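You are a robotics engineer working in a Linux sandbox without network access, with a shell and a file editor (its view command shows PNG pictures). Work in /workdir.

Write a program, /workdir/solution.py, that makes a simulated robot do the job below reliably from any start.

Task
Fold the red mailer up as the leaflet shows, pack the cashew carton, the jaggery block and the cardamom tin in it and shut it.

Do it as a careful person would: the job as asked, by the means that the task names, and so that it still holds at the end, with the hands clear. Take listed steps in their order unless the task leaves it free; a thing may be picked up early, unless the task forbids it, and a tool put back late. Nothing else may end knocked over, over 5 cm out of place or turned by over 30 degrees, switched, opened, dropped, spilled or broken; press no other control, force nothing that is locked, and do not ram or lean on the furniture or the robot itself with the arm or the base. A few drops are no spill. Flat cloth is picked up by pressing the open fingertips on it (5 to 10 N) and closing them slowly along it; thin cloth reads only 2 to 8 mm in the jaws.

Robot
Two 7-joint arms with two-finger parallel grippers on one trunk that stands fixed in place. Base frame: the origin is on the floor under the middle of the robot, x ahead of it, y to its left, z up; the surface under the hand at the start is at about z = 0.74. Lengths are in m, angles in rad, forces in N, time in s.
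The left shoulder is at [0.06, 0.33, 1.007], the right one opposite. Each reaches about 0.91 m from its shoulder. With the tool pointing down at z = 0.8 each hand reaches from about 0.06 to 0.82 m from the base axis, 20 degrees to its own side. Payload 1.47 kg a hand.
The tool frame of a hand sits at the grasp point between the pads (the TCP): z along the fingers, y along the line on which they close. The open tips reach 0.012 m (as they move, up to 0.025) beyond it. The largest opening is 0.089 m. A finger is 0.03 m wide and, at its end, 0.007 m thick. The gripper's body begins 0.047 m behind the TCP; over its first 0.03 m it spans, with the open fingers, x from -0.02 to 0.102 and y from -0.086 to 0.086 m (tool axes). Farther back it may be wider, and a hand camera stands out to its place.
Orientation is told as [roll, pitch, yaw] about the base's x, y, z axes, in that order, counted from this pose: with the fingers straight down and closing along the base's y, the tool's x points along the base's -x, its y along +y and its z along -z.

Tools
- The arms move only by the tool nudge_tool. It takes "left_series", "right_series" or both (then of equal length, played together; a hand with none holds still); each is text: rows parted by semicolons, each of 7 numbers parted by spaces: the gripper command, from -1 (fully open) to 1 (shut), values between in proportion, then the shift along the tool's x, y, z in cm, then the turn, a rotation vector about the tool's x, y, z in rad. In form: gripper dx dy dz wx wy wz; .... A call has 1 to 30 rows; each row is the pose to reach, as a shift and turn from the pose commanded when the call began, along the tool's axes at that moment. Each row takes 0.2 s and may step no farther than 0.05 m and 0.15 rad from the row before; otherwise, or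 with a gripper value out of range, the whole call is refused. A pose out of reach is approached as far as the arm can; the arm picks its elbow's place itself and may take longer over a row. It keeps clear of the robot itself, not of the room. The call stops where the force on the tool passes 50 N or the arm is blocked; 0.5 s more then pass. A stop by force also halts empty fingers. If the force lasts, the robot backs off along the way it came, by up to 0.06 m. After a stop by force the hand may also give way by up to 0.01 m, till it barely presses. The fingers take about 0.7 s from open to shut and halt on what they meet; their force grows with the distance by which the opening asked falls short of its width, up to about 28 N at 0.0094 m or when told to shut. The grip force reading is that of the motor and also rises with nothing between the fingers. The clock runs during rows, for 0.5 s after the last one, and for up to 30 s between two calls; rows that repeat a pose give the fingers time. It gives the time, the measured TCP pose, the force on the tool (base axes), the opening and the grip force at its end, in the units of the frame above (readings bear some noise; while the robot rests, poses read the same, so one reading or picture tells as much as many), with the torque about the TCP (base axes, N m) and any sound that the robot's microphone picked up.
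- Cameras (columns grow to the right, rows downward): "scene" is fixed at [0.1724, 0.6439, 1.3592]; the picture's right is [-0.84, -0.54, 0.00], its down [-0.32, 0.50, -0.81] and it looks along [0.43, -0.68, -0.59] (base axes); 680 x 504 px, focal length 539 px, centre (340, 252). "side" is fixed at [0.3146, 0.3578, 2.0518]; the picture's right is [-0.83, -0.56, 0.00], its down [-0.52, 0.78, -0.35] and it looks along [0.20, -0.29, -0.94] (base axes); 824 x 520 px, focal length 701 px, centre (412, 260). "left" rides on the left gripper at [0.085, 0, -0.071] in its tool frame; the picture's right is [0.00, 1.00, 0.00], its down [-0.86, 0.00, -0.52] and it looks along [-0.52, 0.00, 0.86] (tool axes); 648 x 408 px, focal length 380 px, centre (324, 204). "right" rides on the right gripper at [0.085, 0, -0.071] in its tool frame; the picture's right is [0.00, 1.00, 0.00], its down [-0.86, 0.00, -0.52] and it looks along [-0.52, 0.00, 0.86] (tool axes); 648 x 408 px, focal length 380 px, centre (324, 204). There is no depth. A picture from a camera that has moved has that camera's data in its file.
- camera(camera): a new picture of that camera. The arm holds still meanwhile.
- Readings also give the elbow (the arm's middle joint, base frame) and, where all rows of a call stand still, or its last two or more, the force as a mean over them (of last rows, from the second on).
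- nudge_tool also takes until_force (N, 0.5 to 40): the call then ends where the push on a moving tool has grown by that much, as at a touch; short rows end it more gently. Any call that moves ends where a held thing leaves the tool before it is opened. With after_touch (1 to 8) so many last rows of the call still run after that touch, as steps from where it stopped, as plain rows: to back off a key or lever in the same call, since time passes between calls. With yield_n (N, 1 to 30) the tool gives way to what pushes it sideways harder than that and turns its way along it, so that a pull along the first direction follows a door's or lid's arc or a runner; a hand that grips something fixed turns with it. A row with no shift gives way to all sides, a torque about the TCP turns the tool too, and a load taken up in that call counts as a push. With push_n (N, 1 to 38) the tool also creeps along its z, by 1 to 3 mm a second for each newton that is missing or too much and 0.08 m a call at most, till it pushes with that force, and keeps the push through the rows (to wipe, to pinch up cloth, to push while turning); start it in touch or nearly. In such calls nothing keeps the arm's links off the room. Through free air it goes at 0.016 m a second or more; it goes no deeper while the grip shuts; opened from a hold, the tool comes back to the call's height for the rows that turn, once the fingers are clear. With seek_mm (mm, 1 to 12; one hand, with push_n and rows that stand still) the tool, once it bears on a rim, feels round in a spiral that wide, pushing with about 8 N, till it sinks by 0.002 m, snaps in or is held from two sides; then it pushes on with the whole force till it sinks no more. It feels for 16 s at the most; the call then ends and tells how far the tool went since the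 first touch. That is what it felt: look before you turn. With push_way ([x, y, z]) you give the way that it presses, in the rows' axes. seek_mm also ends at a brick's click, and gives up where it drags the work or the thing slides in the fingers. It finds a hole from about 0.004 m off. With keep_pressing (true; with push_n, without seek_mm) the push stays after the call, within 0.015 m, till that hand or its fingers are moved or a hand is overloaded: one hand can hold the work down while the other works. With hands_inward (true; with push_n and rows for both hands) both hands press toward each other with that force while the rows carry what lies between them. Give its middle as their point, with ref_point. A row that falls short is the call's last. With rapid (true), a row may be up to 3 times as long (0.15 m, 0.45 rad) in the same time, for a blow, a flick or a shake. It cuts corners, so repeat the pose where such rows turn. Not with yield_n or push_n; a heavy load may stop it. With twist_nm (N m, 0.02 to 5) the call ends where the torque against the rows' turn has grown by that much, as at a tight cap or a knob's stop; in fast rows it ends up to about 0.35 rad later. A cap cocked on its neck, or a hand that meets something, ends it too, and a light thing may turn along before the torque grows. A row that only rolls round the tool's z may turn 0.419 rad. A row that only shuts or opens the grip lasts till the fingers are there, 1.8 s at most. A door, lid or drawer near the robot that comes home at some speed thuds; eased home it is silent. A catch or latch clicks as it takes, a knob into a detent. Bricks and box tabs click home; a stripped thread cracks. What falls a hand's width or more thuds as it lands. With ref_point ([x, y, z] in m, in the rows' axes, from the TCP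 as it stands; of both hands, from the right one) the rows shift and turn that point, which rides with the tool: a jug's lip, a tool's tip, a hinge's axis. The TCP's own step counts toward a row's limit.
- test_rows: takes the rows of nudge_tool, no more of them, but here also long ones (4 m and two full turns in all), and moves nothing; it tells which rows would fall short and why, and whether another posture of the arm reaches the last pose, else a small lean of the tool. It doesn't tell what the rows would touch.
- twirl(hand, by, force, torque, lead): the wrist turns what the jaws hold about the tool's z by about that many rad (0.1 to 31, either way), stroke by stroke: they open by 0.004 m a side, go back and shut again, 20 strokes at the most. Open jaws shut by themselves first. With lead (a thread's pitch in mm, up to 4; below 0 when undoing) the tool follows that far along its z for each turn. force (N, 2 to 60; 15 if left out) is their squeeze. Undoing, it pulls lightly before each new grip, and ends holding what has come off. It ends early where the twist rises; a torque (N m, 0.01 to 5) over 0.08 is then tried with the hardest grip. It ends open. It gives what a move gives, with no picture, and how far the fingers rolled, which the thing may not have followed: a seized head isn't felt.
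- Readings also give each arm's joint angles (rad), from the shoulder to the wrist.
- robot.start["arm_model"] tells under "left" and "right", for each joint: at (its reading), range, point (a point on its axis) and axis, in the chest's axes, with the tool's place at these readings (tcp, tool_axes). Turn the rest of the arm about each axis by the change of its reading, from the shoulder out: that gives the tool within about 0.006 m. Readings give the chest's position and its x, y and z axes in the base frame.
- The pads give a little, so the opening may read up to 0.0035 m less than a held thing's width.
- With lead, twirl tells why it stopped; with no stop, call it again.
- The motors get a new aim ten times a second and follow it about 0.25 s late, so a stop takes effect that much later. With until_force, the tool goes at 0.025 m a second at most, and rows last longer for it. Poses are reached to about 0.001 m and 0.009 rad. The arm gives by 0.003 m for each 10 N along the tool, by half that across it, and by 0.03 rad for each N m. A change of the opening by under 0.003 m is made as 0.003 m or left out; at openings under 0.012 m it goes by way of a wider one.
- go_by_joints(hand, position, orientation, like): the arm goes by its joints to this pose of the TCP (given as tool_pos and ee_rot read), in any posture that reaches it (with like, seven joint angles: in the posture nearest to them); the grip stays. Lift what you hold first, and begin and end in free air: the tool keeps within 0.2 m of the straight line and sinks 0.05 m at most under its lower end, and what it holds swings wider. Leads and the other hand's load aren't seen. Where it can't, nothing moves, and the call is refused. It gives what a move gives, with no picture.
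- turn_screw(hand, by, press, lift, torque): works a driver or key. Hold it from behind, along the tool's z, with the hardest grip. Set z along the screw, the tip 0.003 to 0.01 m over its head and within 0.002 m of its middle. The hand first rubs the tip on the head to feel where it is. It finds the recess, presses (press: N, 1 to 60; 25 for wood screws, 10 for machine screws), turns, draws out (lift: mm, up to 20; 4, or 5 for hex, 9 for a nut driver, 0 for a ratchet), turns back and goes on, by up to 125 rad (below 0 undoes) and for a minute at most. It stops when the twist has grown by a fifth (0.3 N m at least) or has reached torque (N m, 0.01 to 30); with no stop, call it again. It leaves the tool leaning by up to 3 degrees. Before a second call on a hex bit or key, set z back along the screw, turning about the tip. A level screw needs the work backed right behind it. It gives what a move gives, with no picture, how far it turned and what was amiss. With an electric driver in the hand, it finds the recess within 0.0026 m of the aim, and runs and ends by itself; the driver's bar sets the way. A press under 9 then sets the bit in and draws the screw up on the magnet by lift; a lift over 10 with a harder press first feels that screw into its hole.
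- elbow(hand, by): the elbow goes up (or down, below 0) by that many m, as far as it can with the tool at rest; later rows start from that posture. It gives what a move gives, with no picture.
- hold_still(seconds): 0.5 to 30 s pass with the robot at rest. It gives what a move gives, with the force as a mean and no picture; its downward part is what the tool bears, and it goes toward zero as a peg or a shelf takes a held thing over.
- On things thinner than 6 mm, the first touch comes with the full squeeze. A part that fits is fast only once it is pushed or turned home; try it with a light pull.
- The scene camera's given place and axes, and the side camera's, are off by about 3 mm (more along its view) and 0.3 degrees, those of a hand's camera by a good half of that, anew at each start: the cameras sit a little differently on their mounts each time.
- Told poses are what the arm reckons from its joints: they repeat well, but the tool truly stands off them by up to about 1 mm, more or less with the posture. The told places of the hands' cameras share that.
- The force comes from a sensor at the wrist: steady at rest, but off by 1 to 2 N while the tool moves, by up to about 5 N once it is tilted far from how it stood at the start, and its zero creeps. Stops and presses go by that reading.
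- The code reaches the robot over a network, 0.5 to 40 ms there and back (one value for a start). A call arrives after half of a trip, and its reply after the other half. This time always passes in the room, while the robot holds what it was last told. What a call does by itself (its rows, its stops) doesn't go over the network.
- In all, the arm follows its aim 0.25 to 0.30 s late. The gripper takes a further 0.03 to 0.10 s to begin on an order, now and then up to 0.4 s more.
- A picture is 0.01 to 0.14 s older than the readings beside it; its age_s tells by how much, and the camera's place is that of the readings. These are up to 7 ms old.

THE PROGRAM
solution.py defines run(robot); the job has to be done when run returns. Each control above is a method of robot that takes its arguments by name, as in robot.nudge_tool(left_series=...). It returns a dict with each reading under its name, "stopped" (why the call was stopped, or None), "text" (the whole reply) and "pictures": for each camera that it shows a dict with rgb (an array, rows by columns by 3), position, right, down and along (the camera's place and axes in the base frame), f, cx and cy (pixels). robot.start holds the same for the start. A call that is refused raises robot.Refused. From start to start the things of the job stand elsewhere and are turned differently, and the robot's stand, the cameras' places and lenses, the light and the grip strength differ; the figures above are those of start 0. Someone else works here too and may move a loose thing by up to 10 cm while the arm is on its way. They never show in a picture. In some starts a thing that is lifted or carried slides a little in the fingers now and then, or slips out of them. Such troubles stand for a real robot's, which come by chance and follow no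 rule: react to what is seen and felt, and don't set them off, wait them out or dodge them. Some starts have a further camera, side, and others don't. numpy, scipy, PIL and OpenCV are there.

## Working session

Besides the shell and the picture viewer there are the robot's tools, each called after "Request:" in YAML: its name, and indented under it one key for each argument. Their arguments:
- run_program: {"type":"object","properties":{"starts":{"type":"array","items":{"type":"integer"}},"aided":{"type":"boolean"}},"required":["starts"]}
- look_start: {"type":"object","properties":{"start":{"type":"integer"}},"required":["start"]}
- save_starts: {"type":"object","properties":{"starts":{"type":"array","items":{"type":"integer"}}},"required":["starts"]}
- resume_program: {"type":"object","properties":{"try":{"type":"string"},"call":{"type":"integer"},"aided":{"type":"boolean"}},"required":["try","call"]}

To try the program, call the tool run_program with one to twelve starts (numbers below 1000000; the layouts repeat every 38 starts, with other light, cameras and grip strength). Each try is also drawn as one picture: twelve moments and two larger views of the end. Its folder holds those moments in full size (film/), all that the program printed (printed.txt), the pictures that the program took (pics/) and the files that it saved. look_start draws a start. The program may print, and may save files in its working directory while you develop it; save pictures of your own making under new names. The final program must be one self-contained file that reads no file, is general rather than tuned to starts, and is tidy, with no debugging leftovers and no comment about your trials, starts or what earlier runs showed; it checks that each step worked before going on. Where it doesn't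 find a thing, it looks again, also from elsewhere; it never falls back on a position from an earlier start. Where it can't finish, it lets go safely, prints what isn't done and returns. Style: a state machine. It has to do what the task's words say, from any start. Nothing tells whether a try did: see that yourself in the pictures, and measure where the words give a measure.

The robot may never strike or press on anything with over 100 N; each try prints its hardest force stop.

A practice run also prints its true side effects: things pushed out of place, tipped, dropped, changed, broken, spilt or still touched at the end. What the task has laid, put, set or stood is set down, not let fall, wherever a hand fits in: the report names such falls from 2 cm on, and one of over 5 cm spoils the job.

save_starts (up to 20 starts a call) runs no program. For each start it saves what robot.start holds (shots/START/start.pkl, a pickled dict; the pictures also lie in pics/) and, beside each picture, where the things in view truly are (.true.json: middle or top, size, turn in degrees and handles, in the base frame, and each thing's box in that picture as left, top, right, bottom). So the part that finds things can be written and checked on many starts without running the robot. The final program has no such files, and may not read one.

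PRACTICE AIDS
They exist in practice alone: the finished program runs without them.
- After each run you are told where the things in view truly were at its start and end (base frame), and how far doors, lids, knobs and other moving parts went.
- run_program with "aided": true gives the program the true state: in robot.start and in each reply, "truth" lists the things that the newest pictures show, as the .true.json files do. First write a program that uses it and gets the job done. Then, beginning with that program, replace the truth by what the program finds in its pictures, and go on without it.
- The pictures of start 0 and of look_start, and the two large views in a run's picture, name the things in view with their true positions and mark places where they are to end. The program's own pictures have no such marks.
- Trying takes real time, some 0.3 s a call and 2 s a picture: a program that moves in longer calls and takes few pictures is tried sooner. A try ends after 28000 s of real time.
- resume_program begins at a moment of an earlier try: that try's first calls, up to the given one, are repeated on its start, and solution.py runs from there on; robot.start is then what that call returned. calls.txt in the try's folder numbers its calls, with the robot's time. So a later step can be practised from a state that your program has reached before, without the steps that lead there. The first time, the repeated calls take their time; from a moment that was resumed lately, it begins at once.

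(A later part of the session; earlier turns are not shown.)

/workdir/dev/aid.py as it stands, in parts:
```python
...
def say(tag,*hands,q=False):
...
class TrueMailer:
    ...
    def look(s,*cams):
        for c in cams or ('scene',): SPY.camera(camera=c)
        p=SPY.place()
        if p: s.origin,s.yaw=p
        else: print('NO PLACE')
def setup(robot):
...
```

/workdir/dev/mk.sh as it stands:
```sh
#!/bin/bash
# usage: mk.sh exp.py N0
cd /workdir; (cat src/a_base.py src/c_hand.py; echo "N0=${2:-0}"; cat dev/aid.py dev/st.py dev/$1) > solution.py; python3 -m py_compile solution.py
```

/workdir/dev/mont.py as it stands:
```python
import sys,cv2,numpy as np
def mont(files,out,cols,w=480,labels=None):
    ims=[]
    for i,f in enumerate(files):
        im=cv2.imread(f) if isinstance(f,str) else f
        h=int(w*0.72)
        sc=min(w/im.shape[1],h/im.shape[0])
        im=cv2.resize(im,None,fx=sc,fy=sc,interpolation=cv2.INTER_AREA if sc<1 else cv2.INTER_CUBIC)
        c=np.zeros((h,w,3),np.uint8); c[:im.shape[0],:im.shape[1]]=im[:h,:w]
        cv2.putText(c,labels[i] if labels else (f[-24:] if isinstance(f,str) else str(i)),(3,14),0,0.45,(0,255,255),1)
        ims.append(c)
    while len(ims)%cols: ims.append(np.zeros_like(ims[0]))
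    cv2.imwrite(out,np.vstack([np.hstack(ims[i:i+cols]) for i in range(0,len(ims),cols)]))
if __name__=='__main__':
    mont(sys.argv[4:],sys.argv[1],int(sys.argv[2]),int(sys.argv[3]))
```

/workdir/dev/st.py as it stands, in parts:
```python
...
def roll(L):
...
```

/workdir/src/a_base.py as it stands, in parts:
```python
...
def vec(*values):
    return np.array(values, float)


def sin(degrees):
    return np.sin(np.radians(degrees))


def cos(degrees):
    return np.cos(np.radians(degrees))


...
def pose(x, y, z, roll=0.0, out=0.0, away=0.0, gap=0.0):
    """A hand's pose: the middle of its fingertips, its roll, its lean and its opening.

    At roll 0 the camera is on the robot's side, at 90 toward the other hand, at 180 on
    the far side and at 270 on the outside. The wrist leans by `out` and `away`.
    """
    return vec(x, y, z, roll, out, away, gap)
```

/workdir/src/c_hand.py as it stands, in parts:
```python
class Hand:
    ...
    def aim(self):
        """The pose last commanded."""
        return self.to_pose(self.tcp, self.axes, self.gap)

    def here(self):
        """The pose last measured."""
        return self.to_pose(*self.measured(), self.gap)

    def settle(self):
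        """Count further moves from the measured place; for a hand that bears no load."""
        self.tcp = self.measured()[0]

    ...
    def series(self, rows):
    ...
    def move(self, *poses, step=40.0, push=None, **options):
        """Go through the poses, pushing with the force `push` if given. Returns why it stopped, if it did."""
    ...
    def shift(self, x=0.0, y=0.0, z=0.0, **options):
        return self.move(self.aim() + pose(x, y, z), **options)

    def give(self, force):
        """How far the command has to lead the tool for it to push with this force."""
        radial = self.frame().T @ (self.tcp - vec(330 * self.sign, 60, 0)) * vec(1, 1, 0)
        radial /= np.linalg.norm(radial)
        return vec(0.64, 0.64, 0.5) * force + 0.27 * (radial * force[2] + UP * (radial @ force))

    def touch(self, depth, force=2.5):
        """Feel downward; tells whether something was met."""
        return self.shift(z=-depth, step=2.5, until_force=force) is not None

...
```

Request:
resume_program:
  try: "030_start36"
  call: 169
  aided: true

```text
start 36: the program ran to its end; ended at 386 s after 34 calls; force stops 0; side effects: none; picture: runs/031_start36/film.png
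truly, at the start (base frame, m): red mailer middle [0.502, 0.13, 0.741], turned -91.0 degrees; cashew carton middle [0.606, -0.249, 0.758], turned 29.0 degrees; red mailer inside top [0.506, 0.13, 0.743], turned -91.0 degrees; jaggery block middle [0.657, -0.329, 0.758], turned 36.0 degrees; cardamom tin middle [0.556, -0.168, 0.758], turned 32.0 degrees; red mailer front wall middle [0.409, 0.132, 0.741], turned to 0.0 degrees (shut 90.0, open 0.0); red mailer right front ear middle [0.409, 0.015, 0.741], turned to -0.0 degrees (shut 90.0, open 0.0); red mailer left front ear middle [0.412, 0.248, 0.741], turned to -0.0 degrees (shut 90.0, open 0.0); red mailer right inner wall middle [0.499, -0.071, 0.741], turned to 0.0 degrees (shut 90.0, open 0.0); red mailer right outer wall middle [0.5, 0.003, 0.741], turned to -0.0 degrees (shut 90.0, open 0.0); red mailer left outer wall middle [0.503, 0.258, 0.741], turned to -0.0 degrees (shut 90.0, open 0.0); goods board middle [0.606, -0.249, 0.744], turned 32.0 degrees; red mailer right wall top middle [0.5, -0.034, 0.741], turned to 0.0 degrees (shut 90.0, open 0.0); red mailer left wall top middle [0.504, 0.295, 0.741], turned to 0.0 degrees (shut 90.0, open 0.0); red mailer back wall middle [0.595, 0.129, 0.741], turned to -0.0 degrees (shut 90.0, open 0.0); red mailer left inner wall middle [0.504, 0.332, 0.741], turned to 0.0 degrees (shut 90.0, open 0.0)
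truly, at the end (base frame, m): red mailer middle [0.492, 0.174, 0.741], turned -87.0 degrees; cashew carton middle [0.606, -0.249, 0.758], turned 29.0 degrees; red mailer inside top [0.496, 0.174, 0.743], turned -87.0 degrees; jaggery block middle [0.657, -0.329, 0.758], turned 36.0 degrees; cardamom tin middle [0.556, -0.168, 0.758], turned 32.0 degrees; red mailer right lid wing middle [0.556, 0.07, 0.867], turned to -0.1 degrees (shut 90.0, open 0.0); red mailer left lid wing middle [0.543, 0.284, 0.867], turned to 1.4 degrees (shut 90.0, open 0.0); red mailer left wall top middle [0.487, 0.264, 0.81], turned to 81.7 degrees (shut 90.0, open 0.0); red mailer right front ear middle [0.463, 0.081, 0.775], turned to 87.9 degrees (shut 90.0, open 0.0); red mailer right back ear middle [0.531, 0.084, 0.775], turned to 84.4 degrees (shut 90.0, open 0.0); red mailer lid middle [0.549, 0.177, 0.867], turned to 4.2 degrees (shut 90.0, open 0.0); red mailer left inner wall middle [0.487, 0.26, 0.777], turned to 97.6 degrees (shut 90.0, open 0.0); red mailer left outer wall middle [0.487, 0.267, 0.776], turned to 89.6 degrees (shut 90.0, open 0.0); red mailer left front ear middle [0.453, 0.262, 0.775], turned to 89.5 degrees (shut 90.0, open 0.0); red mailer left back ear middle [0.52, 0.266, 0.775], turned to 89.5 degrees (shut 90.0, open 0.0); red mailer tuck flap middle [0.545, 0.177, 0.954], turned to -0.0 degrees (shut 90.0, open 0.0)
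truly, parts that move: red mailer front wall turns from 90 (shut) to 0 (open) degrees: 0 at the start, 0 to 88 on the way, 88 at the end; red mailer right front ear turns from 90 (shut) to 0 (open) degrees: -0 at the start, -0 to 89.8 on the way, 87.9 at the end; red mailer left front ear turns from 90 (shut) to 0 (open) degrees: -0 at the start, -0 to 89.9 on the way, 89.5 at the end; red mailer right inner wall turns from 90 (shut) to 0 (open) degrees: 0 at the start, 0 to 124.2 on the way, 66.1 at the end; red mailer right outer wall turns from 90 (shut) to 0 (open) degrees: -0 at the start, -0 to 10.1 on the way, 0 at the end; red mailer left outer wall turns from 90 (shut) to 0 (open) degrees: -0 at the start, -0 to 90.3 on the way, 89.6 at the end; red mailer right wall top turns from 90 (shut) to 0 (open) degrees: 0 at the start, 0 to 16.6 on the way, 4 at the end; red mailer left wall top turns from 90 (shut) to 0 (open) degrees: 0 at the start, 0 to 98.6 on the way, 81.7 at the end
[174] pinch l[90.3 -7.7 36.9] F[0.3 -0.2 0.] w9.7 q[0.2 0.1 0. 2.4 -0.1 0.5 -2.8] m[0 0]-0 F=88 B=89 lfe=90 lO=90 lT=82 lI=99 L=4
[176] moved l[90.3 -7.9 36.5] F[-0.5 -0.5 0.3] w9.7 m[0 0]+0 rfe=88
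[182] edge r[245.6 0.8 0.7] F[6.9 0.9 1.1] m[-4 0]+0
[183] pried 45 r[220.5 1.5 53.] F[5.2 -0. 3.4] m[-4 0]+0 rT=16 rI=36
[184] x200 r[200.2 -1.2 49.7] F[2. 0.8 0.6] m[-1 1]-0 rbe=84 rO=7 rI=51
[185] x170 r[170.2 -1. 49.3] F[2.4 0.4 0.] m[-1 0]-0 rO=10 rI=84
[186] x140 r[139.7 -1.5 49.6] F[1.7 0.5 0.3] m[0 0]-0 rO=7 rI=119
[187] x112 r[112. -1. 50.5] F[-0.6 0.5 2.] m[0 0]-0 rO=0 rT=11 rI=124
[188] back r[239.9 -0.2 49.3] F[0.5 0.8 -0.1] q[0.9 0.4 -0.4 2. 0.2 0.8 -1.2] m[0 0]-0 rT=5 rI=66
[189] 100 r[127.6 -7.9 104.1] F[0.2 0.6 -0.3] w64.4 q[0.8 0.4 -0.1 1.8 -0. 0.8 -2.4] m[0 0]-0
[190] 160 r[97.1 -8.6 89.3] F[0.3 0.6 -0.3] w73.5 m[0 0]-0
[191] 200 r[79.3 -8.6 58.4] F[0.5 0.6 -0.1] w69.5 m[0 0]-0
[192] 225 r[74.3 -8.4 36.] F[0.2 0.5 -0.4] w51.1 m[0 0]-0
[193] 245 r[79.2 -8.4 15.] F[-0.1 0.8 0.] w38.8 m[0 0]-0
[194] g30 0.3 r[80.5 -8.6 9.7] F[0.5 0.5 -0.4] w30.0 m[0 0]-0
[195] g21 0.0 r[84. -8.8 11.4] F[0.5 0.5 -0.5] w21.3 m[0 0]-0 rbe=87
[196] g9 0.0 r[90.5 -8.4 14.] F[0.4 0.7 -0.2] w8.7 m[0 0]-0
[197] g0 20.4 r[90.4 -8.4 14.1] F[-0.3 0.8 -0.2] w3.2 m[0 0]-0 rbe=90
[199] rolled m[0 0]-0 rbe=84
[203] end m[0 0]+0
```

```bash
cd /workdir && cat >> dev/st.py <<'E'
def haul(hand):
    hand.move(pose(240,0,85,90),pose(183,-8,85,0,0,0,70)); hand.settle()
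    hand.move(pose(183,-8,30,0,0,0,70),pose(168,-8,30,0,0,0,20),*[pose(168,-8,30,0,0,0,0)]*2); say('pinched',hand,q=True)
    def at(a,g=0): return pose(94+74*cos(a),-8,30+71*sin(a),0,0,-5*a/90,g)
    hand.move(*[at(a) for a in range(0,41,8)]); say('40',hand)
    hand.move(*[at(a) for a in range(40,84,7)]); say('82',hand)
    hand.move(at(82,40),at(55,60)); say('open',hand); hand.shift(0,0,55); say('off',hand)
    hand.move(pose(250,-8,140,15,0,-5,65))
E
cat > dev/e9.py <<'E'
def run(robot):
    M,L,R=setup(robot); L.gap=0
    for x in (180,220,260):
        r=SPY.r.test_rows(left_series=L.series([pose(90,-8,100),pose(x,-8,85),pose(x,-8,30)])); print(x,r['text'][:300]); SPY.n+=1
    haul(R); roll(R)
    p=L.aim(); p[6]=35; L.move(p,p); L.shift(0,0,90); M.look('scene','side'); say('end')
E
dev/mk.sh e9.py 188
```

```text
(no output)
```

Request:
resume_program:
  try: "031_start36"
  call: 188
  aided: true

```text
start 36: the program ran to its end; ended at 399 s after 26 calls; force stops 0; side effects: none; picture: runs/032_start36/film.png
truly, at the start (base frame, m): red mailer middle [0.502, 0.13, 0.741], turned -91.0 degrees; cashew carton middle [0.606, -0.249, 0.758], turned 29.0 degrees; red mailer inside top [0.506, 0.13, 0.743], turned -91.0 degrees; jaggery block middle [0.657, -0.329, 0.758], turned 36.0 degrees; cardamom tin middle [0.556, -0.168, 0.758], turned 32.0 degrees; red mailer front wall middle [0.409, 0.132, 0.741], turned to 0.0 degrees (shut 90.0, open 0.0); red mailer right front ear middle [0.409, 0.015, 0.741], turned to -0.0 degrees (shut 90.0, open 0.0); red mailer left front ear middle [0.412, 0.248, 0.741], turned to -0.0 degrees (shut 90.0, open 0.0); red mailer right inner wall middle [0.499, -0.071, 0.741], turned to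 0.0 degrees (shut 90.0, open 0.0); red mailer right outer wall middle [0.5, 0.003, 0.741], turned to -0.0 degrees (shut 90.0, open 0.0); red mailer left outer wall middle [0.503, 0.258, 0.741], turned to -0.0 degrees (shut 90.0, open 0.0); goods board middle [0.606, -0.249, 0.744], turned 32.0 degrees; red mailer right wall top middle [0.5, -0.034, 0.741], turned to 0.0 degrees (shut 90.0, open 0.0); red mailer left wall top middle [0.504, 0.295, 0.741], turned to 0.0 degrees (shut 90.0, open 0.0); red mailer back wall middle [0.595, 0.129, 0.741], turned to -0.0 degrees (shut 90.0, open 0.0); red mailer left inner wall middle [0.504, 0.332, 0.741], turned to 0.0 degrees (shut 90.0, open 0.0)
truly, at the end (base frame, m): red mailer middle [0.492, 0.174, 0.741], turned -87.0 degrees; cashew carton middle [0.606, -0.249, 0.758], turned 29.0 degrees; red mailer inside top [0.496, 0.174, 0.743], turned -87.0 degrees; jaggery block middle [0.657, -0.329, 0.758], turned 36.0 degrees; cardamom tin middle [0.556, -0.168, 0.758], turned 32.0 degrees; red mailer right inner wall middle [0.498, 0.068, 0.815], turned to 76.8 degrees (shut 90.0, open 0.0); red mailer right lid wing middle [0.555, 0.07, 0.867], turned to -0.1 degrees (shut 90.0, open 0.0); red mailer left lid wing middle [0.542, 0.284, 0.867], turned to 1.4 degrees (shut 90.0, open 0.0); red mailer left wall top middle [0.487, 0.264, 0.81], turned to 82.0 degrees (shut 90.0, open 0.0); red mailer right wall top middle [0.5, 0.038, 0.798], turned to 27.4 degrees (shut 90.0, open 0.0); red mailer right front ear middle [0.464, 0.081, 0.775], turned to 87.9 degrees (shut 90.0, open 0.0); red mailer right back ear middle [0.531, 0.084, 0.775], turned to 85.9 degrees (shut 90.0, open 0.0); red mailer right outer wall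 middle [0.499, 0.06, 0.768], turned to 51.3 degrees (shut 90.0, open 0.0); red mailer lid middle [0.549, 0.177, 0.867], turned to 4.3 degrees (shut 90.0, open 0.0); red mailer left inner wall middle [0.487, 0.26, 0.777], turned to 97.4 degrees (shut 90.0, open 0.0); red mailer left outer wall middle [0.487, 0.267, 0.776], turned to 89.6 degrees (shut 90.0, open 0.0)
truly, parts that move: red mailer front wall turns from 90 (shut) to 0 (open) degrees: 0 at the start, 0 to 88.1 on the way, 88.1 at the end; red mailer right front ear turns from 90 (shut) to 0 (open) degrees: -0 at the start, -0 to 90.1 on the way, 87.9 at the end; red mailer left front ear turns from 90 (shut) to 0 (open) degrees: -0 at the start, -0 to 90 on the way, 89.5 at the end; red mailer right inner wall turns from 90 (shut) to 0 (open) degrees: 0 at the start, 0 to 138.9 on the way, 76.8 at the end; red mailer right outer wall turns from 90 (shut) to 0 (open) degrees: -0 at the start, -0 to 90.4 on the way, 51.3 at the end; red mailer left outer wall turns from 90 (shut) to 0 (open) degrees: -0 at the start, -0 to 90.3 on the way, 89.6 at the end; red mailer right wall top turns from 90 (shut) to 0 (open) degrees: 0 at the start, 0 to 58.4 on the way, 27.4 at the end; red mailer left wall top turns from 90 (shut) to 0 (open) degrees: 0 at the start, 0 to 82 on the way, 82 at the end
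180 every row is in reach
220 every row is in reach
260 every row is in reach
[193] pinched r[167.8 -8.3 30.4] F[1.7 0.8 -0.2] w2.9 q[0.8 0.5 -0.1 1.9 0.1 0.8 -2.6] m[0 0]+0 F=88 lfe=90 rfe=88 rbe=84 lO=90 lT=82 lI=99 rT=7 rI=82 B=88
[194] 40 r[151.9 -8.2 75.9] F[3.1 0.7 -0.6] w3.2 m[-1 1]+0 tilt1 rO=36 rI=49
[195] 82 r[104.6 -8.1 102.8] F[2.4 -0.5 3.3] w3.2 m[-1 0]+0 rbe=89 rO=80 rT=1 rI=9
[196] open r[136.8 -7.2 88.9] F[0.3 0.6 -0.1] w60.0 m[0 0]+0 rbe=84 rO=37 rT=4 rI=46
[197] off r[136.1 -8.5 143.1] F[0. 0.4 -0.3] w60.0 m[0 0]-0 L=4
[199] 100 r[127.9 -7.9 104.1] F[0.8 0.8 -0.1] w65.2 q[0.8 0.4 -0.1 1.8 -0. 0.8 -2.4] m[0 0]+0 rbe=88 rO=67 rI=63
[200] 160 r[96.7 -8.1 89.4] F[0.7 0.7 0.4] w73.2 m[0 0]+0 rO=76 rT=9 rI=83
[201] 200 r[78.4 -8.3 59.] F[0.7 0.7 0.6] w69.2 m[0 0]+0 rO=79 rT=12 rI=106
[202] 225 r[73.8 -8.5 36.4] F[0.1 0.6 0.6] w51.7 m[0 0]+0 rO=86 rI=122
[203] 245 r[78.4 -8.8 15.3] F[-0.3 1. -0.2] w38.8 m[0 0]+0 rO=90 rI=139
[205] g30 1.2 r[79.6 -8. 10.1] F[0.1 0.4 -0.2] w30.8 m[0 0]+0 rbe=90 rT=24 rI=134
[206] g21 5.2 r[83.9 -8.3 11.4] F[0. 0.5 -1.7] w22.8 m[1 0]+0 tilt1 rT=38 rI=129
[207] g9 7.6 r[90.3 -7.9 13.1] F[0.1 -0.4 -1.8] w10.8 m[1 1]+0 tilt2 rT=55 rI=123
[208] g0 20.4 r[91. -8.4 13.] F[0. 0.2 -3.3] w9.1 m[1 0]+0 tilt2 rT=58
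[210] rolled m[0 0]+0 rbe=86 rO=51 rT=27 rI=77
[214] end m[0 0]+0
```

```bash
cd /workdir && cat > dev/e9.py <<'E'
def run(robot):
    global TOL
    TOL=1
    M,L,R=setup(robot); L.gap=0; R.gap=0
    for z in (10,7,4,1):
        R.move(pose(90,-8,z,0,0,-5,0),step=1.5); say(f'z{z}',R)
    p=R.here(); p[6]=30; R.move(p,p); say('open',R)
    R.move(pose(90,-8,36,0,0,-5,30),*[pose(90,-8,36,0,0,-5,0)]*2)
    for away in (0,-10,-20):
        L.move(pose(90,-8,36,0,0,-5,16),pose(90,-away*1.3-10,25,0,0,away,16)); L.settle()
        L.touch(25,3); say(f'palm {away}',L)
        L.shift(0,0,20)
    SPY.camera(camera='left')
E
dev/mk.sh e9.py 208
```

```text
(no output)
```

Request:
resume_program:
  try: "032_start36"
  call: 208
  aided: true

```text
start 36: the program ran to its end; ended at 414 s after 16 calls; force stops 0; side effects: parcel right side is still touched; parcel right inner is still touched; picture: runs/033_start36/film.png
truly, at the start (base frame, m): red mailer middle [0.502, 0.13, 0.741], turned -91.0 degrees; cashew carton middle [0.606, -0.249, 0.758], turned 29.0 degrees; red mailer inside top [0.506, 0.13, 0.743], turned -91.0 degrees; jaggery block middle [0.657, -0.329, 0.758], turned 36.0 degrees; cardamom tin middle [0.556, -0.168, 0.758], turned 32.0 degrees; red mailer front wall middle [0.409, 0.132, 0.741], turned to 0.0 degrees (shut 90.0, open 0.0); red mailer right front ear middle [0.409, 0.015, 0.741], turned to -0.0 degrees (shut 90.0, open 0.0); red mailer left front ear middle [0.412, 0.248, 0.741], turned to -0.0 degrees (shut 90.0, open 0.0); red mailer right inner wall middle [0.499, -0.071, 0.741], turned to 0.0 degrees (shut 90.0, open 0.0); red mailer right outer wall middle [0.5, 0.003, 0.741], turned to -0.0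 degrees (shut 90.0, open 0.0); red mailer left outer wall middle [0.503, 0.258, 0.741], turned to -0.0 degrees (shut 90.0, open 0.0); goods board middle [0.606, -0.249, 0.744], turned 32.0 degrees; red mailer right wall top middle [0.5, -0.034, 0.741], turned to 0.0 degrees (shut 90.0, open 0.0); red mailer left wall top middle [0.504, 0.295, 0.741], turned to 0.0 degrees (shut 90.0, open 0.0); red mailer back wall middle [0.595, 0.129, 0.741], turned to -0.0 degrees (shut 90.0, open 0.0); red mailer left inner wall middle [0.504, 0.332, 0.741], turned to 0.0 degrees (shut 90.0, open 0.0)
truly, at the end (base frame, m): red mailer middle [0.492, 0.172, 0.742], turned -87.0 degrees; cashew carton middle [0.606, -0.249, 0.758], turned 29.0 degrees; red mailer inside top [0.496, 0.173, 0.743], turned -87.0 degrees; jaggery block middle [0.657, -0.329, 0.758], turned 36.0 degrees; cardamom tin middle [0.556, -0.168, 0.758], turned 32.0 degrees; red mailer left wall top middle [0.488, 0.262, 0.81], turned to 82.1 degrees (shut 90.0, open 0.0); red mailer right wall top middle [0.497, 0.083, 0.811], turned to 59.7 degrees (shut 90.0, open 0.0); red mailer left inner wall middle [0.488, 0.259, 0.777], turned to 97.3 degrees (shut 90.0, open 0.0); red mailer left outer wall middle [0.487, 0.266, 0.776], turned to 89.6 degrees (shut 90.0, open 0.0); red mailer right inner wall middle [0.497, 0.086, 0.779], turned to 119.9 degrees (shut 90.0, open 0.0); red mailer right outer wall middle [0.497, 0.079, 0.776], turned to 90.4 degrees (shut 90.0, open 0.0); red mailer right front ear middle [0.463, 0.081, 0.775], turned to 89.9 degrees (shut 90.0, open 0.0); red mailer left front ear middle [0.454, 0.261, 0.775], turned to 89.5 degrees (shut 90.0, open 0.0); red mailer left lid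 wing middle [0.543, 0.282, 0.867], turned to 1.4 degrees (shut 90.0, open 0.0); red mailer right lid wing middle [0.555, 0.068, 0.867], turned to -0.1 degrees (shut 90.0, open 0.0); red mailer front wall middle [0.432, 0.169, 0.775], turned to 88.3 degrees (shut 90.0, open 0.0)
truly, parts that move: red mailer front wall turns from 90 (shut) to 0 (open) degrees: 0 at the start, 0 to 88.3 on the way, 88.3 at the end; red mailer right front ear turns from 90 (shut) to 0 (open) degrees: -0 at the start, -0 to 90.1 on the way, 89.9 at the end; red mailer left front ear turns from 90 (shut) to 0 (open) degrees: -0 at the start, -0 to 90 on the way, 89.5 at the end; red mailer right inner wall turns from 90 (shut) to 0 (open) degrees: 0 at the start, 0 to 138.9 on the way, 119.9 at the end; red mailer right outer wall turns from 90 (shut) to 0 (open) degrees: -0 at the start, -0 to 90.5 on the way, 90.4 at the end; red mailer left outer wall turns from 90 (shut) to 0 (open) degrees: -0 at the start, -0 to 90.3 on the way, 89.6 at the end; red mailer right wall top turns from 90 (shut) to 0 (open) degrees: 0 at the start, 0 to 59.8 on the way, 59.7 at the end; red mailer left wall top turns from 90 (shut) to 0 (open) degrees: 0 at the start, 0 to 82.1 on the way, 82.1 at the end
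[209] z10 r[89.5 -8.6 9.9] F[-0.3 -0.8 -2.7] w9.7 m[-1 0]+0 tilt1 F=88 lfe=90 rfe=90 rbe=90 lO=90 lT=82 lI=98 rO=90 rT=59 rI=121 lW=1 B=89
[210] z7 r[89.4 -8.3 7.9] F[-0.1 -1.1 -1.6] w9.7 m[-1 0]+0 B=88
[211] z4 r[89.2 -8. 7.2] F[1.3 -2.1 4.1] w9.7 m[-1 0]+0
[212] z1 r[89.1 -7.9 7.2] F[2.5 -3.5 7.9] w9.7 m[-1 1]+0
[213] open r[88.6 -7.9 8.] F[-0.4 0.7 -0.8] w30.4 m[-1 -1]+0 rT=52 rI=118
[216] palm 0 l[90.4 -10.5 3.7] F[-0.2 0.1 0.4] w15.6 m[0 0]-1 lI=97 rT=59 rI=120
[219] palm -10 l[90.4 3.1 6.6] F[-0.3 -0.1 0.7] w15.6 m[1 0]-1
[222] palm -20 l[90. 14.8 14.5] F[0.1 -0.2 0.9] w15.6 m[1 0]-0 B=90 F=90
```

```bash
cd /workdir && cat > dev/e9.py <<'E'
def run(robot):
    global TOL
    TOL=1
    M,L,R=setup(robot); L.gap=0; R.gap=0
    R.move(pose(88,-8,14,0,0,-5,18),pose(88,14,21,0,0,-20,18)); say('leant',R,q=True)
    R.move(*[pose(90,14,20,0,0,-20,8)]*2); say('shut',R)
    for z in (16,12,8,4):
        R.move(pose(90,14,z,0,0,-20,8),step=1.5); say(f'z{z}',R)
    p=R.here(); p[6]=30; R.move(p,p); say('open',R)
    R.move(pose(90,-8,100,0,0,-5,30)); say('up')
    p=L.here(); p[6]=30; L.move(p,p); L.shift(0,0,70); M.look('scene','side'); say('end')
E
dev/mk.sh e9.py 208
```

```text
(no output)
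```

Request:
resume_program:
  try: "032_start36"
  call: 208
  aided: true

```text
start 36: the program ran to its end; ended at 405 s after 12 calls; force stops 0; side effects: none; picture: runs/034_start36/film.png
truly, at the start (base frame, m): red mailer middle [0.502, 0.13, 0.741], turned -91.0 degrees; cashew carton middle [0.606, -0.249, 0.758], turned 29.0 degrees; red mailer inside top [0.506, 0.13, 0.743], turned -91.0 degrees; jaggery block middle [0.657, -0.329, 0.758], turned 36.0 degrees; cardamom tin middle [0.556, -0.168, 0.758], turned 32.0 degrees; red mailer front wall middle [0.409, 0.132, 0.741], turned to 0.0 degrees (shut 90.0, open 0.0); red mailer right front ear middle [0.409, 0.015, 0.741], turned to -0.0 degrees (shut 90.0, open 0.0); red mailer left front ear middle [0.412, 0.248, 0.741], turned to -0.0 degrees (shut 90.0, open 0.0); red mailer right inner wall middle [0.499, -0.071, 0.741], turned to 0.0 degrees (shut 90.0, open 0.0); red mailer right outer wall middle [0.5, 0.003, 0.741], turned to -0.0 degrees (shut 90.0, open 0.0); red mailer left outer wall middle [0.503, 0.258, 0.741], turned to -0.0 degrees (shut 90.0, open 0.0); goods board middle [0.606, -0.249, 0.744], turned 32.0 degrees; red mailer right wall top middle [0.5, -0.034, 0.741], turned to 0.0 degrees (shut 90.0, open 0.0); red mailer left wall top middle [0.504, 0.295, 0.741], turned to 0.0 degrees (shut 90.0, open 0.0); red mailer back wall middle [0.595, 0.129, 0.741], turned to -0.0 degrees (shut 90.0, open 0.0); red mailer left inner wall middle [0.504, 0.332, 0.741], turned to 0.0 degrees (shut 90.0, open 0.0)
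truly, at the end (base frame, m): red mailer middle [0.492, 0.174, 0.741], turned -87.0 degrees; cashew carton middle [0.606, -0.249, 0.758], turned 29.0 degrees; red mailer inside top [0.496, 0.174, 0.743], turned -87.0 degrees; jaggery block middle [0.657, -0.329, 0.758], turned 36.0 degrees; cardamom tin middle [0.556, -0.168, 0.758], turned 32.0 degrees; red mailer right inner wall middle [0.498, 0.07, 0.812], turned to 76.8 degrees (shut 90.0, open 0.0); red mailer left wall top middle [0.487, 0.264, 0.81], turned to 82.0 degrees (shut 90.0, open 0.0); red mailer right lid wing middle [0.555, 0.07, 0.867], turned to -0.1 degrees (shut 90.0, open 0.0); red mailer left lid wing middle [0.542, 0.284, 0.867], turned to 1.4 degrees (shut 90.0, open 0.0); red mailer right wall top middle [0.499, 0.038, 0.798], turned to 33.4 degrees (shut 90.0, open 0.0); red mailer right front ear middle [0.463, 0.081, 0.775], turned to 87.9 degrees (shut 90.0, open 0.0); red mailer left inner wall middle [0.487, 0.26, 0.777], turned to 97.4 degrees (shut 90.0, open 0.0); red mailer left outer wall middle [0.487, 0.267, 0.776], turned to 89.6 degrees (shut 90.0, open 0.0); red mailer left front ear middle [0.453, 0.262, 0.775], turned to 89.5 degrees (shut 90.0, open 0.0); red mailer right outer wall middle [0.498, 0.06, 0.768], turned to 51.6 degrees (shut 90.0, open 0.0); red mailer left back ear middle [0.52, 0.266, 0.775], turned to 89.5 degrees (shut 90.0, open 0.0)
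truly, parts that move: red mailer front wall turns from 90 (shut) to 0 (open) degrees: 0 at the start, 0 to 88.2 on the way, 88.2 at the end; red mailer right front ear turns from 90 (shut) to 0 (open) degrees: -0 at the start, -0 to 90 on the way, 87.9 at the end; red mailer left front ear turns from 90 (shut) to 0 (open) degrees: -0 at the start, -0 to 90 on the way, 89.5 at the end; red mailer right inner wall turns from 90 (shut) to 0 (open) degrees: 0 at the start, 0 to 125.4 on the way, 76.8 at the end; red mailer right outer wall turns from 90 (shut) to 0 (open) degrees: -0 at the start, -0 to 90.5 on the way, 51.6 at the end; red mailer left outer wall turns from 90 (shut) to 0 (open) degrees: -0 at the start, -0 to 90.3 on the way, 89.6 at the end; red mailer right wall top turns from 90 (shut) to 0 (open) degrees: 0 at the start, 0 to 61.8 on the way, 33.4 at the end; red mailer left wall top turns from 90 (shut) to 0 (open) degrees: 0 at the start, 0 to 82 on the way, 82 at the end
[209] leant r[86.8 14.3 22.6] F[-1.5 -0. 0.5] w18.8 q[1. 0.6 -0.2 1.9 -0.3 0.4 -2.1] m[-1 0]+0 B=89 lfe=90 rfe=90 lO=90 lT=82 lI=98 rO=90 rT=45 rI=125 lW=1 F=88
[210] shut r[88.9 14.1 21.2] F[-1.8 -0.1 0.2] w10.8 m[-1 0]-0 rT=54 rI=124
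[211] z16 r[89.2 14.4 20.8] F[1. -2.2 6.2] w9.7 m[-1 0]+0 rT=59 rI=121
[212] z12 r[89.2 15.5 18.3] F[1.7 -2.2 8.2] w9.7 m[-1 1]+0 rT=60 rI=120
[213] z8 r[88.9 15.7 17.2] F[1.8 -2.3 11.8] w9.7 m[-1 1]+0
[214] z4 r[88.7 15.9 16.7] F[4.4 -5.3 18.3] w9.7 m[-1 1]+0 rT=62 rI=118
[215] open r[88.6 15.9 17.8] F[0.9 -0.7 0.9] w30.0 m[-1 1]+0 rT=56 rI=112
[216] up m[-1 0]-0 rfe=88 rO=52 rT=33 rI=77
[220] end m[0 0]+0 lI=97 L=4
```

```bash
cd /workdir && cat > dev/e9.py <<'E'
def run(robot):
    global TOL
    TOL=1
    M,L,R=setup(robot); L.gap=0; R.gap=0
    p=L.here(); p[6]=30; L.move(p,p); L.shift(0,0,70)
    R.move(pose(88,-8,14,0,0,-5,18),pose(88,14,21,0,0,-20,18)); say('leant',R,q=True)
    R.move(*[pose(90,14,20,0,0,-20,12)]*2); say('shut',R)
    for z in (16,12,8,4,0,-4):
        R.move(pose(90,14+(16-z)*0.3,z,0,0,-20,12),step=1.5); say(f'z{z} {R.readings["right_grasp_force"]}',R)
    L.move(pose(70,0,120,90,20,0,80)); SPY.camera(camera='left'); SPY.camera(camera='right')
    p=R.aim(); p[6]=0; R.move(p,p); say('shut',R); SPY.camera(camera='left')
    p=R.here(); p[6]=30; R.move(p,p); say('open',R)
    R.move(pose(90,-8,100,0,0,-5,30)); say('up')
E
dev/mk.sh e9.py 208
```

```text
(no output)
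```

Request:
resume_program:
  try: "032_start36"
  call: 208
  aided: true

```text
start 36: the program ran to its end; ended at 416 s after 18 calls; force stops 0; side effects: parcel right side is still touched; parcel right inner is still touched; parcel front is still touched; picture: runs/035_start36/film.png
truly, at the start (base frame, m): red mailer middle [0.502, 0.13, 0.741], turned -91.0 degrees; cashew carton middle [0.606, -0.249, 0.758], turned 29.0 degrees; red mailer inside top [0.506, 0.13, 0.743], turned -91.0 degrees; jaggery block middle [0.657, -0.329, 0.758], turned 36.0 degrees; cardamom tin middle [0.556, -0.168, 0.758], turned 32.0 degrees; red mailer front wall middle [0.409, 0.132, 0.741], turned to 0.0 degrees (shut 90.0, open 0.0); red mailer right front ear middle [0.409, 0.015, 0.741], turned to -0.0 degrees (shut 90.0, open 0.0); red mailer left front ear middle [0.412, 0.248, 0.741], turned to -0.0 degrees (shut 90.0, open 0.0); red mailer right inner wall middle [0.499, -0.071, 0.741], turned to 0.0 degrees (shut 90.0, open 0.0); red mailer right outer wall middle [0.5, 0.003, 0.741], turned to -0.0 degrees (shut 90.0, open 0.0); red mailer left outer wall middle [0.503, 0.258, 0.741], turned to -0.0 degrees (shut 90.0, open 0.0); goods board middle [0.606, -0.249, 0.744], turned 32.0 degrees; red mailer right wall top middle [0.5, -0.034, 0.741], turned to 0.0 degrees (shut 90.0, open 0.0); red mailer left wall top middle [0.504, 0.295, 0.741], turned to 0.0 degrees (shut 90.0, open 0.0); red mailer back wall middle [0.595, 0.129, 0.741], turned to -0.0 degrees (shut 90.0, open 0.0); red mailer left inner wall middle [0.504, 0.332, 0.741], turned to 0.0 degrees (shut 90.0, open 0.0)
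truly, at the end (base frame, m): red mailer middle [0.478, 0.154, 0.791], turned -87.0 degrees; cashew carton middle [0.606, -0.249, 0.758], turned 29.0 degrees; red mailer inside top [0.482, 0.154, 0.791], turned -87.0 degrees; jaggery block middle [0.657, -0.329, 0.758], turned 36.0 degrees; cardamom tin middle [0.556, -0.168, 0.758], turned 32.0 degrees; red mailer right front ear middle [0.473, 0.075, 0.855], turned to 89.4 degrees (shut 90.0, open 0.0); red mailer right outer wall middle [0.502, 0.069, 0.839], turned to 88.5 degrees (shut 90.0, open 0.0); red mailer right wall top middle [0.521, 0.078, 0.868], turned to 52.6 degrees (shut 90.0, open 0.0); red mailer left wall top middle [0.509, 0.256, 0.829], turned to 82.0 degrees (shut 90.0, open 0.0); red mailer left front ear middle [0.462, 0.251, 0.818], turned to 89.5 degrees (shut 90.0, open 0.0); red mailer left inner wall middle [0.492, 0.246, 0.803], turned to 97.3 degrees (shut 90.0, open 0.0); red mailer left outer wall middle [0.491, 0.252, 0.801], turned to 89.6 degrees (shut 90.0, open 0.0); red mailer front wall middle [0.445, 0.165, 0.851], turned to 88.2 degrees (shut 90.0, open 0.0); red mailer left lid wing middle [0.586, 0.281, 0.843], turned to 1.3 degrees (shut 90.0, open 0.0); red mailer right lid wing middle [0.599, 0.071, 0.887], turned to -0.1 degrees (shut 90.0, open 0.0); red mailer back wall middle [0.547, 0.157, 0.788], turned to 88.9 degrees (shut 90.0, open 0.0)
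truly, parts that move: red mailer front wall turns from 90 (shut) to 0 (open) degrees: 0 at the start, 0 to 88.2 on the way, 88.2 at the end; red mailer right front ear turns from 90 (shut) to 0 (open) degrees: -0 at the start, -0 to 90 on the way, 89.4 at the end; red mailer left front ear turns from 90 (shut) to 0 (open) degrees: -0 at the start, -0 to 90 on the way, 89.5 at the end; red mailer right inner wall turns from 90 (shut) to 0 (open) degrees: 0 at the start, 0 to 122.9 on the way, 108.9 at the end; red mailer right outer wall turns from 90 (shut) to 0 (open) degrees: -0 at the start, -0 to 90.4 on the way, 88.5 at the end; red mailer left outer wall turns from 90 (shut) to 0 (open) degrees: -0 at the start, -0 to 90.3 on the way, 89.6 at the end; red mailer right wall top turns from 90 (shut) to 0 (open) degrees: 0 at the start, 0 to 69.5 on the way, 52.6 at the end; red mailer left wall top turns from 90 (shut) to 0 (open) degrees: 0 at the start, 0 to 82 on the way, 82 at the end
[211] leant r[87.4 14.4 22.3] F[0.3 0.6 -0.7] w18.8 q[1. 0.6 -0.2 1.9 -0.3 0.4 -2.1] m[0 20]+2 tilt5 F=88 B=89 lfe=90 rfe=90 lO=90 lT=82 lI=97 rO=90 rT=49 rI=122 lW=1
[212] shut r[89.6 14.7 20.7] F[0.2 0.6 -0.6] w12.0 m[-1 22]-0 tilt2 rT=54 rI=123
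[213] z16 2.8 r[89. 14.2 17.3] F[1. 1. 0.5] w11.2 m[-1 22]-0 tilt1 rT=56 rI=122
[214] z12 3.3 r[88.8 14.8 16.4] F[2.4 -0.7 6.5] w11.2 m[-2 22]-0 rT=57
[215] z8 3.1 r[88.2 15.7 16.2] F[4.8 -3.6 12.4] w10.8 m[-2 22]-0 rI=120
[216] z4 3.4 r[87.2 17.2 16.2] F[5.2 -5.8 18.4] w10.8 m[-3 23]-0 rT=59 rI=119
[217] z0 3.7 r[86.1 18.4 15.8] F[7.1 -9.4 24.3] w11.2 m[-4 24]-0 rT=61 rI=117
[219] z-4 2.8 r[83.8 21.4 15.2] F[4.5 -8.5 29.4] w10.8 m[-7 25]+1 rT=68 rI=110
[223] shut r[83.6 21.9 15.] F[1.9 -0.9 26.2] w10.8 m[-8 26]+1 rT=69 L=4
[225] open r[82.3 21.8 16.1] F[0.7 0.2 3.7] w29.6 m[-8 26]+1 rT=67
[226] up m[19 -14]-2 tilt35 rO=88 rT=53
```

```bash
cd /workdir && ls runs/035_start36/pics/*png; python3 dev/mont.py /tmp/m.png 3 648 $(ls runs/035_start36/pics/*png | tail -3)
```

```text
runs/035_start36/pics/270_left.png
runs/035_start36/pics/271_right.png
runs/035_start36/pics/274_left.png
```

View /tmp/m.png

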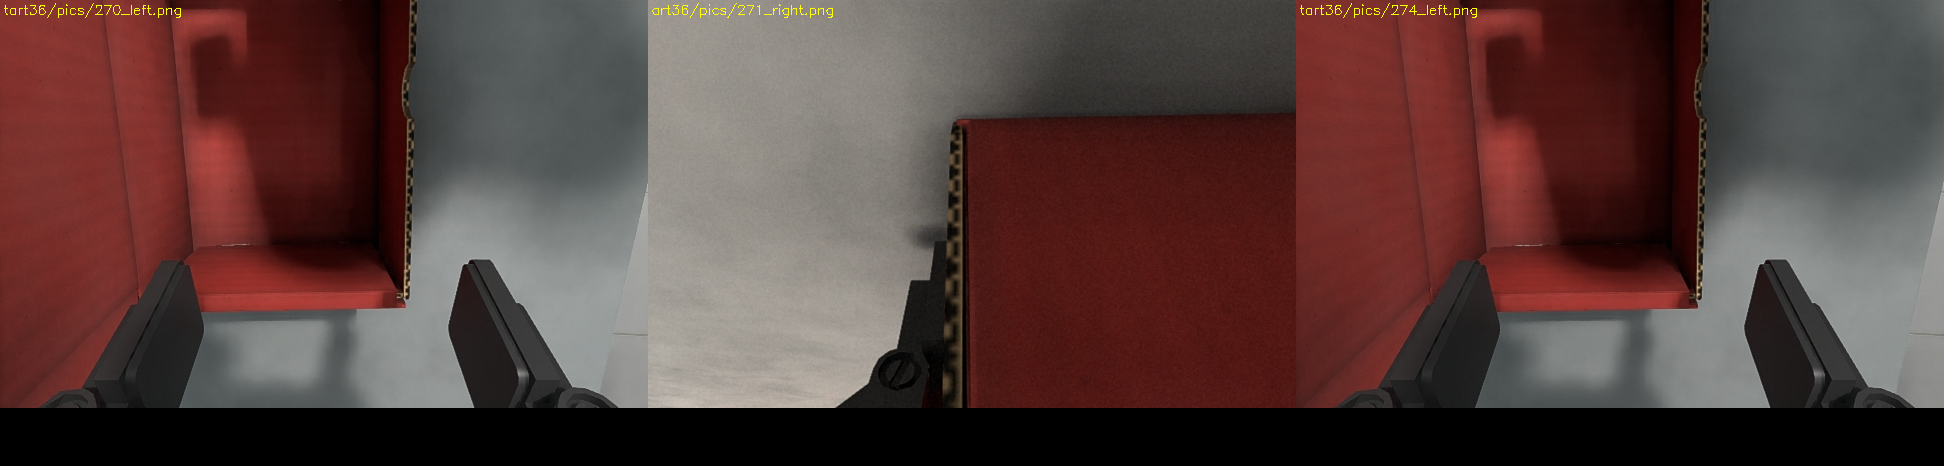

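```bash
cd /workdir && cat > dev/e9.py <<'E'
def run(robot):
    global TOL
    TOL=1
    M,L,R=setup(robot); L.gap=0; R.gap=0
    R.move(pose(86,-8,14,0,0,-5,24),pose(86,14,22,0,0,-20,24)); say('leant',R,q=True)
    R.move(*[pose(91.5,14,20,0,0,-20,13)]*2); say('shut',R)
    for n in (0,6,12,18,24,30):
        R.move(pose(92,14,15,0,0,-20,13)+pose(*R.give(vec(3,0,-n))),step=1.5); say(f'n{n} {R.readings["right_grasp_force"]}',R)
    R.move(pose(90,14,18,0,0,-20,13),*[pose(90,14,18,0,0,-20,36)]*2); say('open',R)
    R.move(pose(90,-8,100,0,0,-5,60)); say('up')
    p=L.here(); p[6]=30; L.move(p,p); L.shift(0,0,70); M.look('scene','side'); say('end')
E
dev/mk.sh e9.py 208
```

```text
(no output)
```

Request:
resume_program:
  try: "032_start36"
  call: 208
  aided: true

```text
start 36: the program ran to its end; ended at 410 s after 15 calls; force stops 0; side effects: none; picture: runs/036_start36/film.png
truly, at the start (base frame, m): red mailer middle [0.502, 0.13, 0.741], turned -91.0 degrees; cashew carton middle [0.606, -0.249, 0.758], turned 29.0 degrees; red mailer inside top [0.506, 0.13, 0.743], turned -91.0 degrees; jaggery block middle [0.657, -0.329, 0.758], turned 36.0 degrees; cardamom tin middle [0.556, -0.168, 0.758], turned 32.0 degrees; red mailer front wall middle [0.409, 0.132, 0.741], turned to 0.0 degrees (shut 90.0, open 0.0); red mailer right front ear middle [0.409, 0.015, 0.741], turned to -0.0 degrees (shut 90.0, open 0.0); red mailer left front ear middle [0.412, 0.248, 0.741], turned to -0.0 degrees (shut 90.0, open 0.0); red mailer right inner wall middle [0.499, -0.071, 0.741], turned to 0.0 degrees (shut 90.0, open 0.0); red mailer right outer wall middle [0.5, 0.003, 0.741], turned to -0.0 degrees (shut 90.0, open 0.0); red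 mailer left outer wall middle [0.503, 0.258, 0.741], turned to -0.0 degrees (shut 90.0, open 0.0); goods board middle [0.606, -0.249, 0.744], turned 32.0 degrees; red mailer right wall top middle [0.5, -0.034, 0.741], turned to 0.0 degrees (shut 90.0, open 0.0); red mailer left wall top middle [0.504, 0.295, 0.741], turned to 0.0 degrees (shut 90.0, open 0.0); red mailer back wall middle [0.595, 0.129, 0.741], turned to -0.0 degrees (shut 90.0, open 0.0); red mailer left inner wall middle [0.504, 0.332, 0.741], turned to 0.0 degrees (shut 90.0, open 0.0)
truly, at the end (base frame, m): red mailer middle [0.492, 0.172, 0.741], turned -87.0 degrees; cashew carton middle [0.606, -0.249, 0.758], turned 29.0 degrees; red mailer inside top [0.496, 0.173, 0.743], turned -87.0 degrees; jaggery block middle [0.657, -0.329, 0.758], turned 36.0 degrees; cardamom tin middle [0.556, -0.168, 0.758], turned 32.0 degrees; red mailer right inner wall middle [0.497, 0.069, 0.811], turned to 76.8 degrees (shut 90.0, open 0.0); red mailer left wall top middle [0.487, 0.262, 0.81], turned to 82.0 degrees (shut 90.0, open 0.0); red mailer right lid wing middle [0.555, 0.068, 0.867], turned to -0.1 degrees (shut 90.0, open 0.0); red mailer left lid wing middle [0.542, 0.283, 0.867], turned to 1.4 degrees (shut 90.0, open 0.0); red mailer right wall top middle [0.499, 0.037, 0.798], turned to 34.7 degrees (shut 90.0, open 0.0); red mailer right front ear middle [0.463, 0.08, 0.775], turned to 87.9 degrees (shut 90.0, open 0.0); red mailer left inner wall middle [0.487, 0.259, 0.777], turned to 97.4 degrees (shut 90.0, open 0.0); red mailer left outer wall middle [0.486, 0.266, 0.776], turned to 89.6 degrees (shut 90.0, open 0.0); red mailer right outer wall middle [0.498, 0.058, 0.768], turned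 to 51.6 degrees (shut 90.0, open 0.0); red mailer left front ear middle [0.453, 0.261, 0.775], turned to 89.5 degrees (shut 90.0, open 0.0); red mailer left back ear middle [0.52, 0.264, 0.775], turned to 89.5 degrees (shut 90.0, open 0.0)
truly, parts that move: red mailer front wall turns from 90 (shut) to 0 (open) degrees: 0 at the start, 0 to 88.2 on the way, 88.2 at the end; red mailer right front ear turns from 90 (shut) to 0 (open) degrees: -0 at the start, -0 to 90.1 on the way, 87.9 at the end; red mailer left front ear turns from 90 (shut) to 0 (open) degrees: -0 at the start, -0 to 90 on the way, 89.5 at the end; red mailer right inner wall turns from 90 (shut) to 0 (open) degrees: 0 at the start, 0 to 124.5 on the way, 76.8 at the end; red mailer right outer wall turns from 90 (shut) to 0 (open) degrees: -0 at the start, -0 to 90.4 on the way, 51.6 at the end; red mailer left outer wall turns from 90 (shut) to 0 (open) degrees: -0 at the start, -0 to 90.3 on the way, 89.6 at the end; red mailer right wall top turns from 90 (shut) to 0 (open) degrees: 0 at the start, 0 to 69.5 on the way, 34.7 at the end; red mailer left wall top turns from 90 (shut) to 0 (open) degrees: 0 at the start, 0 to 82 on the way, 82 at the end
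[209] leant r[85.9 13.7 22.4] F[-0.6 0.7 -0.6] w24.9 q[1. 0.6 -0.2 1.9 -0.3 0.4 -2.1] m[-1 0]-0 B=89 lfe=90 rfe=90 lO=90 lT=82 lI=98 rO=90 rT=42 rI=124 lW=1 F=89
[210] shut r[89. 12.4 20.6] F[-3.3 0.7 -0.1] w14.1 m[1 -1]-0 rT=50
[212] n0 1.7 r[91.2 14.3 17.4] F[-3.2 -0.3 2.6] w13.1 m[2 0]-0 rT=54 rI=122
[213] n6 0.8 r[91.2 14.2 17.] F[-3.3 -0.3 7.] w13.1 m[2 0]-0
[214] n12 0.5 r[91.3 13.7 16.8] F[-4. 1.5 9.] w12.7 m[2 0]+0 rT=56 rI=121
[215] n18 0.4 r[91.2 13.5 16.5] F[-4. 2.7 12.6] w12.7 m[2 0]+0
[216] n24 1.0 r[91.4 13.4 15.9] F[-5.7 3.7 15.2] w12.7 m[2 0]-0 rT=60 rI=117
[217] n30 0.6 r[91.5 13.1 15.] F[-6.5 5.2 17.2] w12.7 m[2 0]-0 rT=70 rI=108 F=88
[218] open r[89.9 14.2 18.] F[0.5 0.4 0.7] w35.9 m[0 0]-0 rT=54 rI=112
[219] up m[1 -1]-0 rfe=88 rO=52 rT=35 rI=77
[223] end m[0 0]+0 lI=97 L=4 F=89
```

```bash
cd /workdir && cat > dev/e9.py <<'E'
def run(robot):
    global TOL
    TOL=1
    M,L,R=setup(robot); L.gap=0; R.gap=0
    R.move(pose(86,-8,14,0,0,-5,24),pose(86,14,22,0,0,-20,24)); say('leant',R,q=True)
    R.move(*[pose(90.5,14,20,0,0,-20,8)]*2); say('shut',R)
    for n in (8,16,24,32,40,48):
        R.move(pose(91.5,14,15,0,0,-20,8)+pose(*R.give(vec(1,0,-n))*vec(.7,.6,1)),step=2); say(f'n{n} {R.readings["right_grasp_force"]}',R)
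    R.move(pose(90,14,18,0,0,-20,13),*[pose(90,14,18,0,0,-20,36)]*2); say('open',R)
    R.move(pose(90,-8,100,0,0,-5,60)); say('up')
    p=L.here(); p[6]=30; L.move(p,p); L.shift(0,0,70); M.look('scene','side'); say('end')
E
dev/mk.sh e9.py 208
```

```text
(no output)
```

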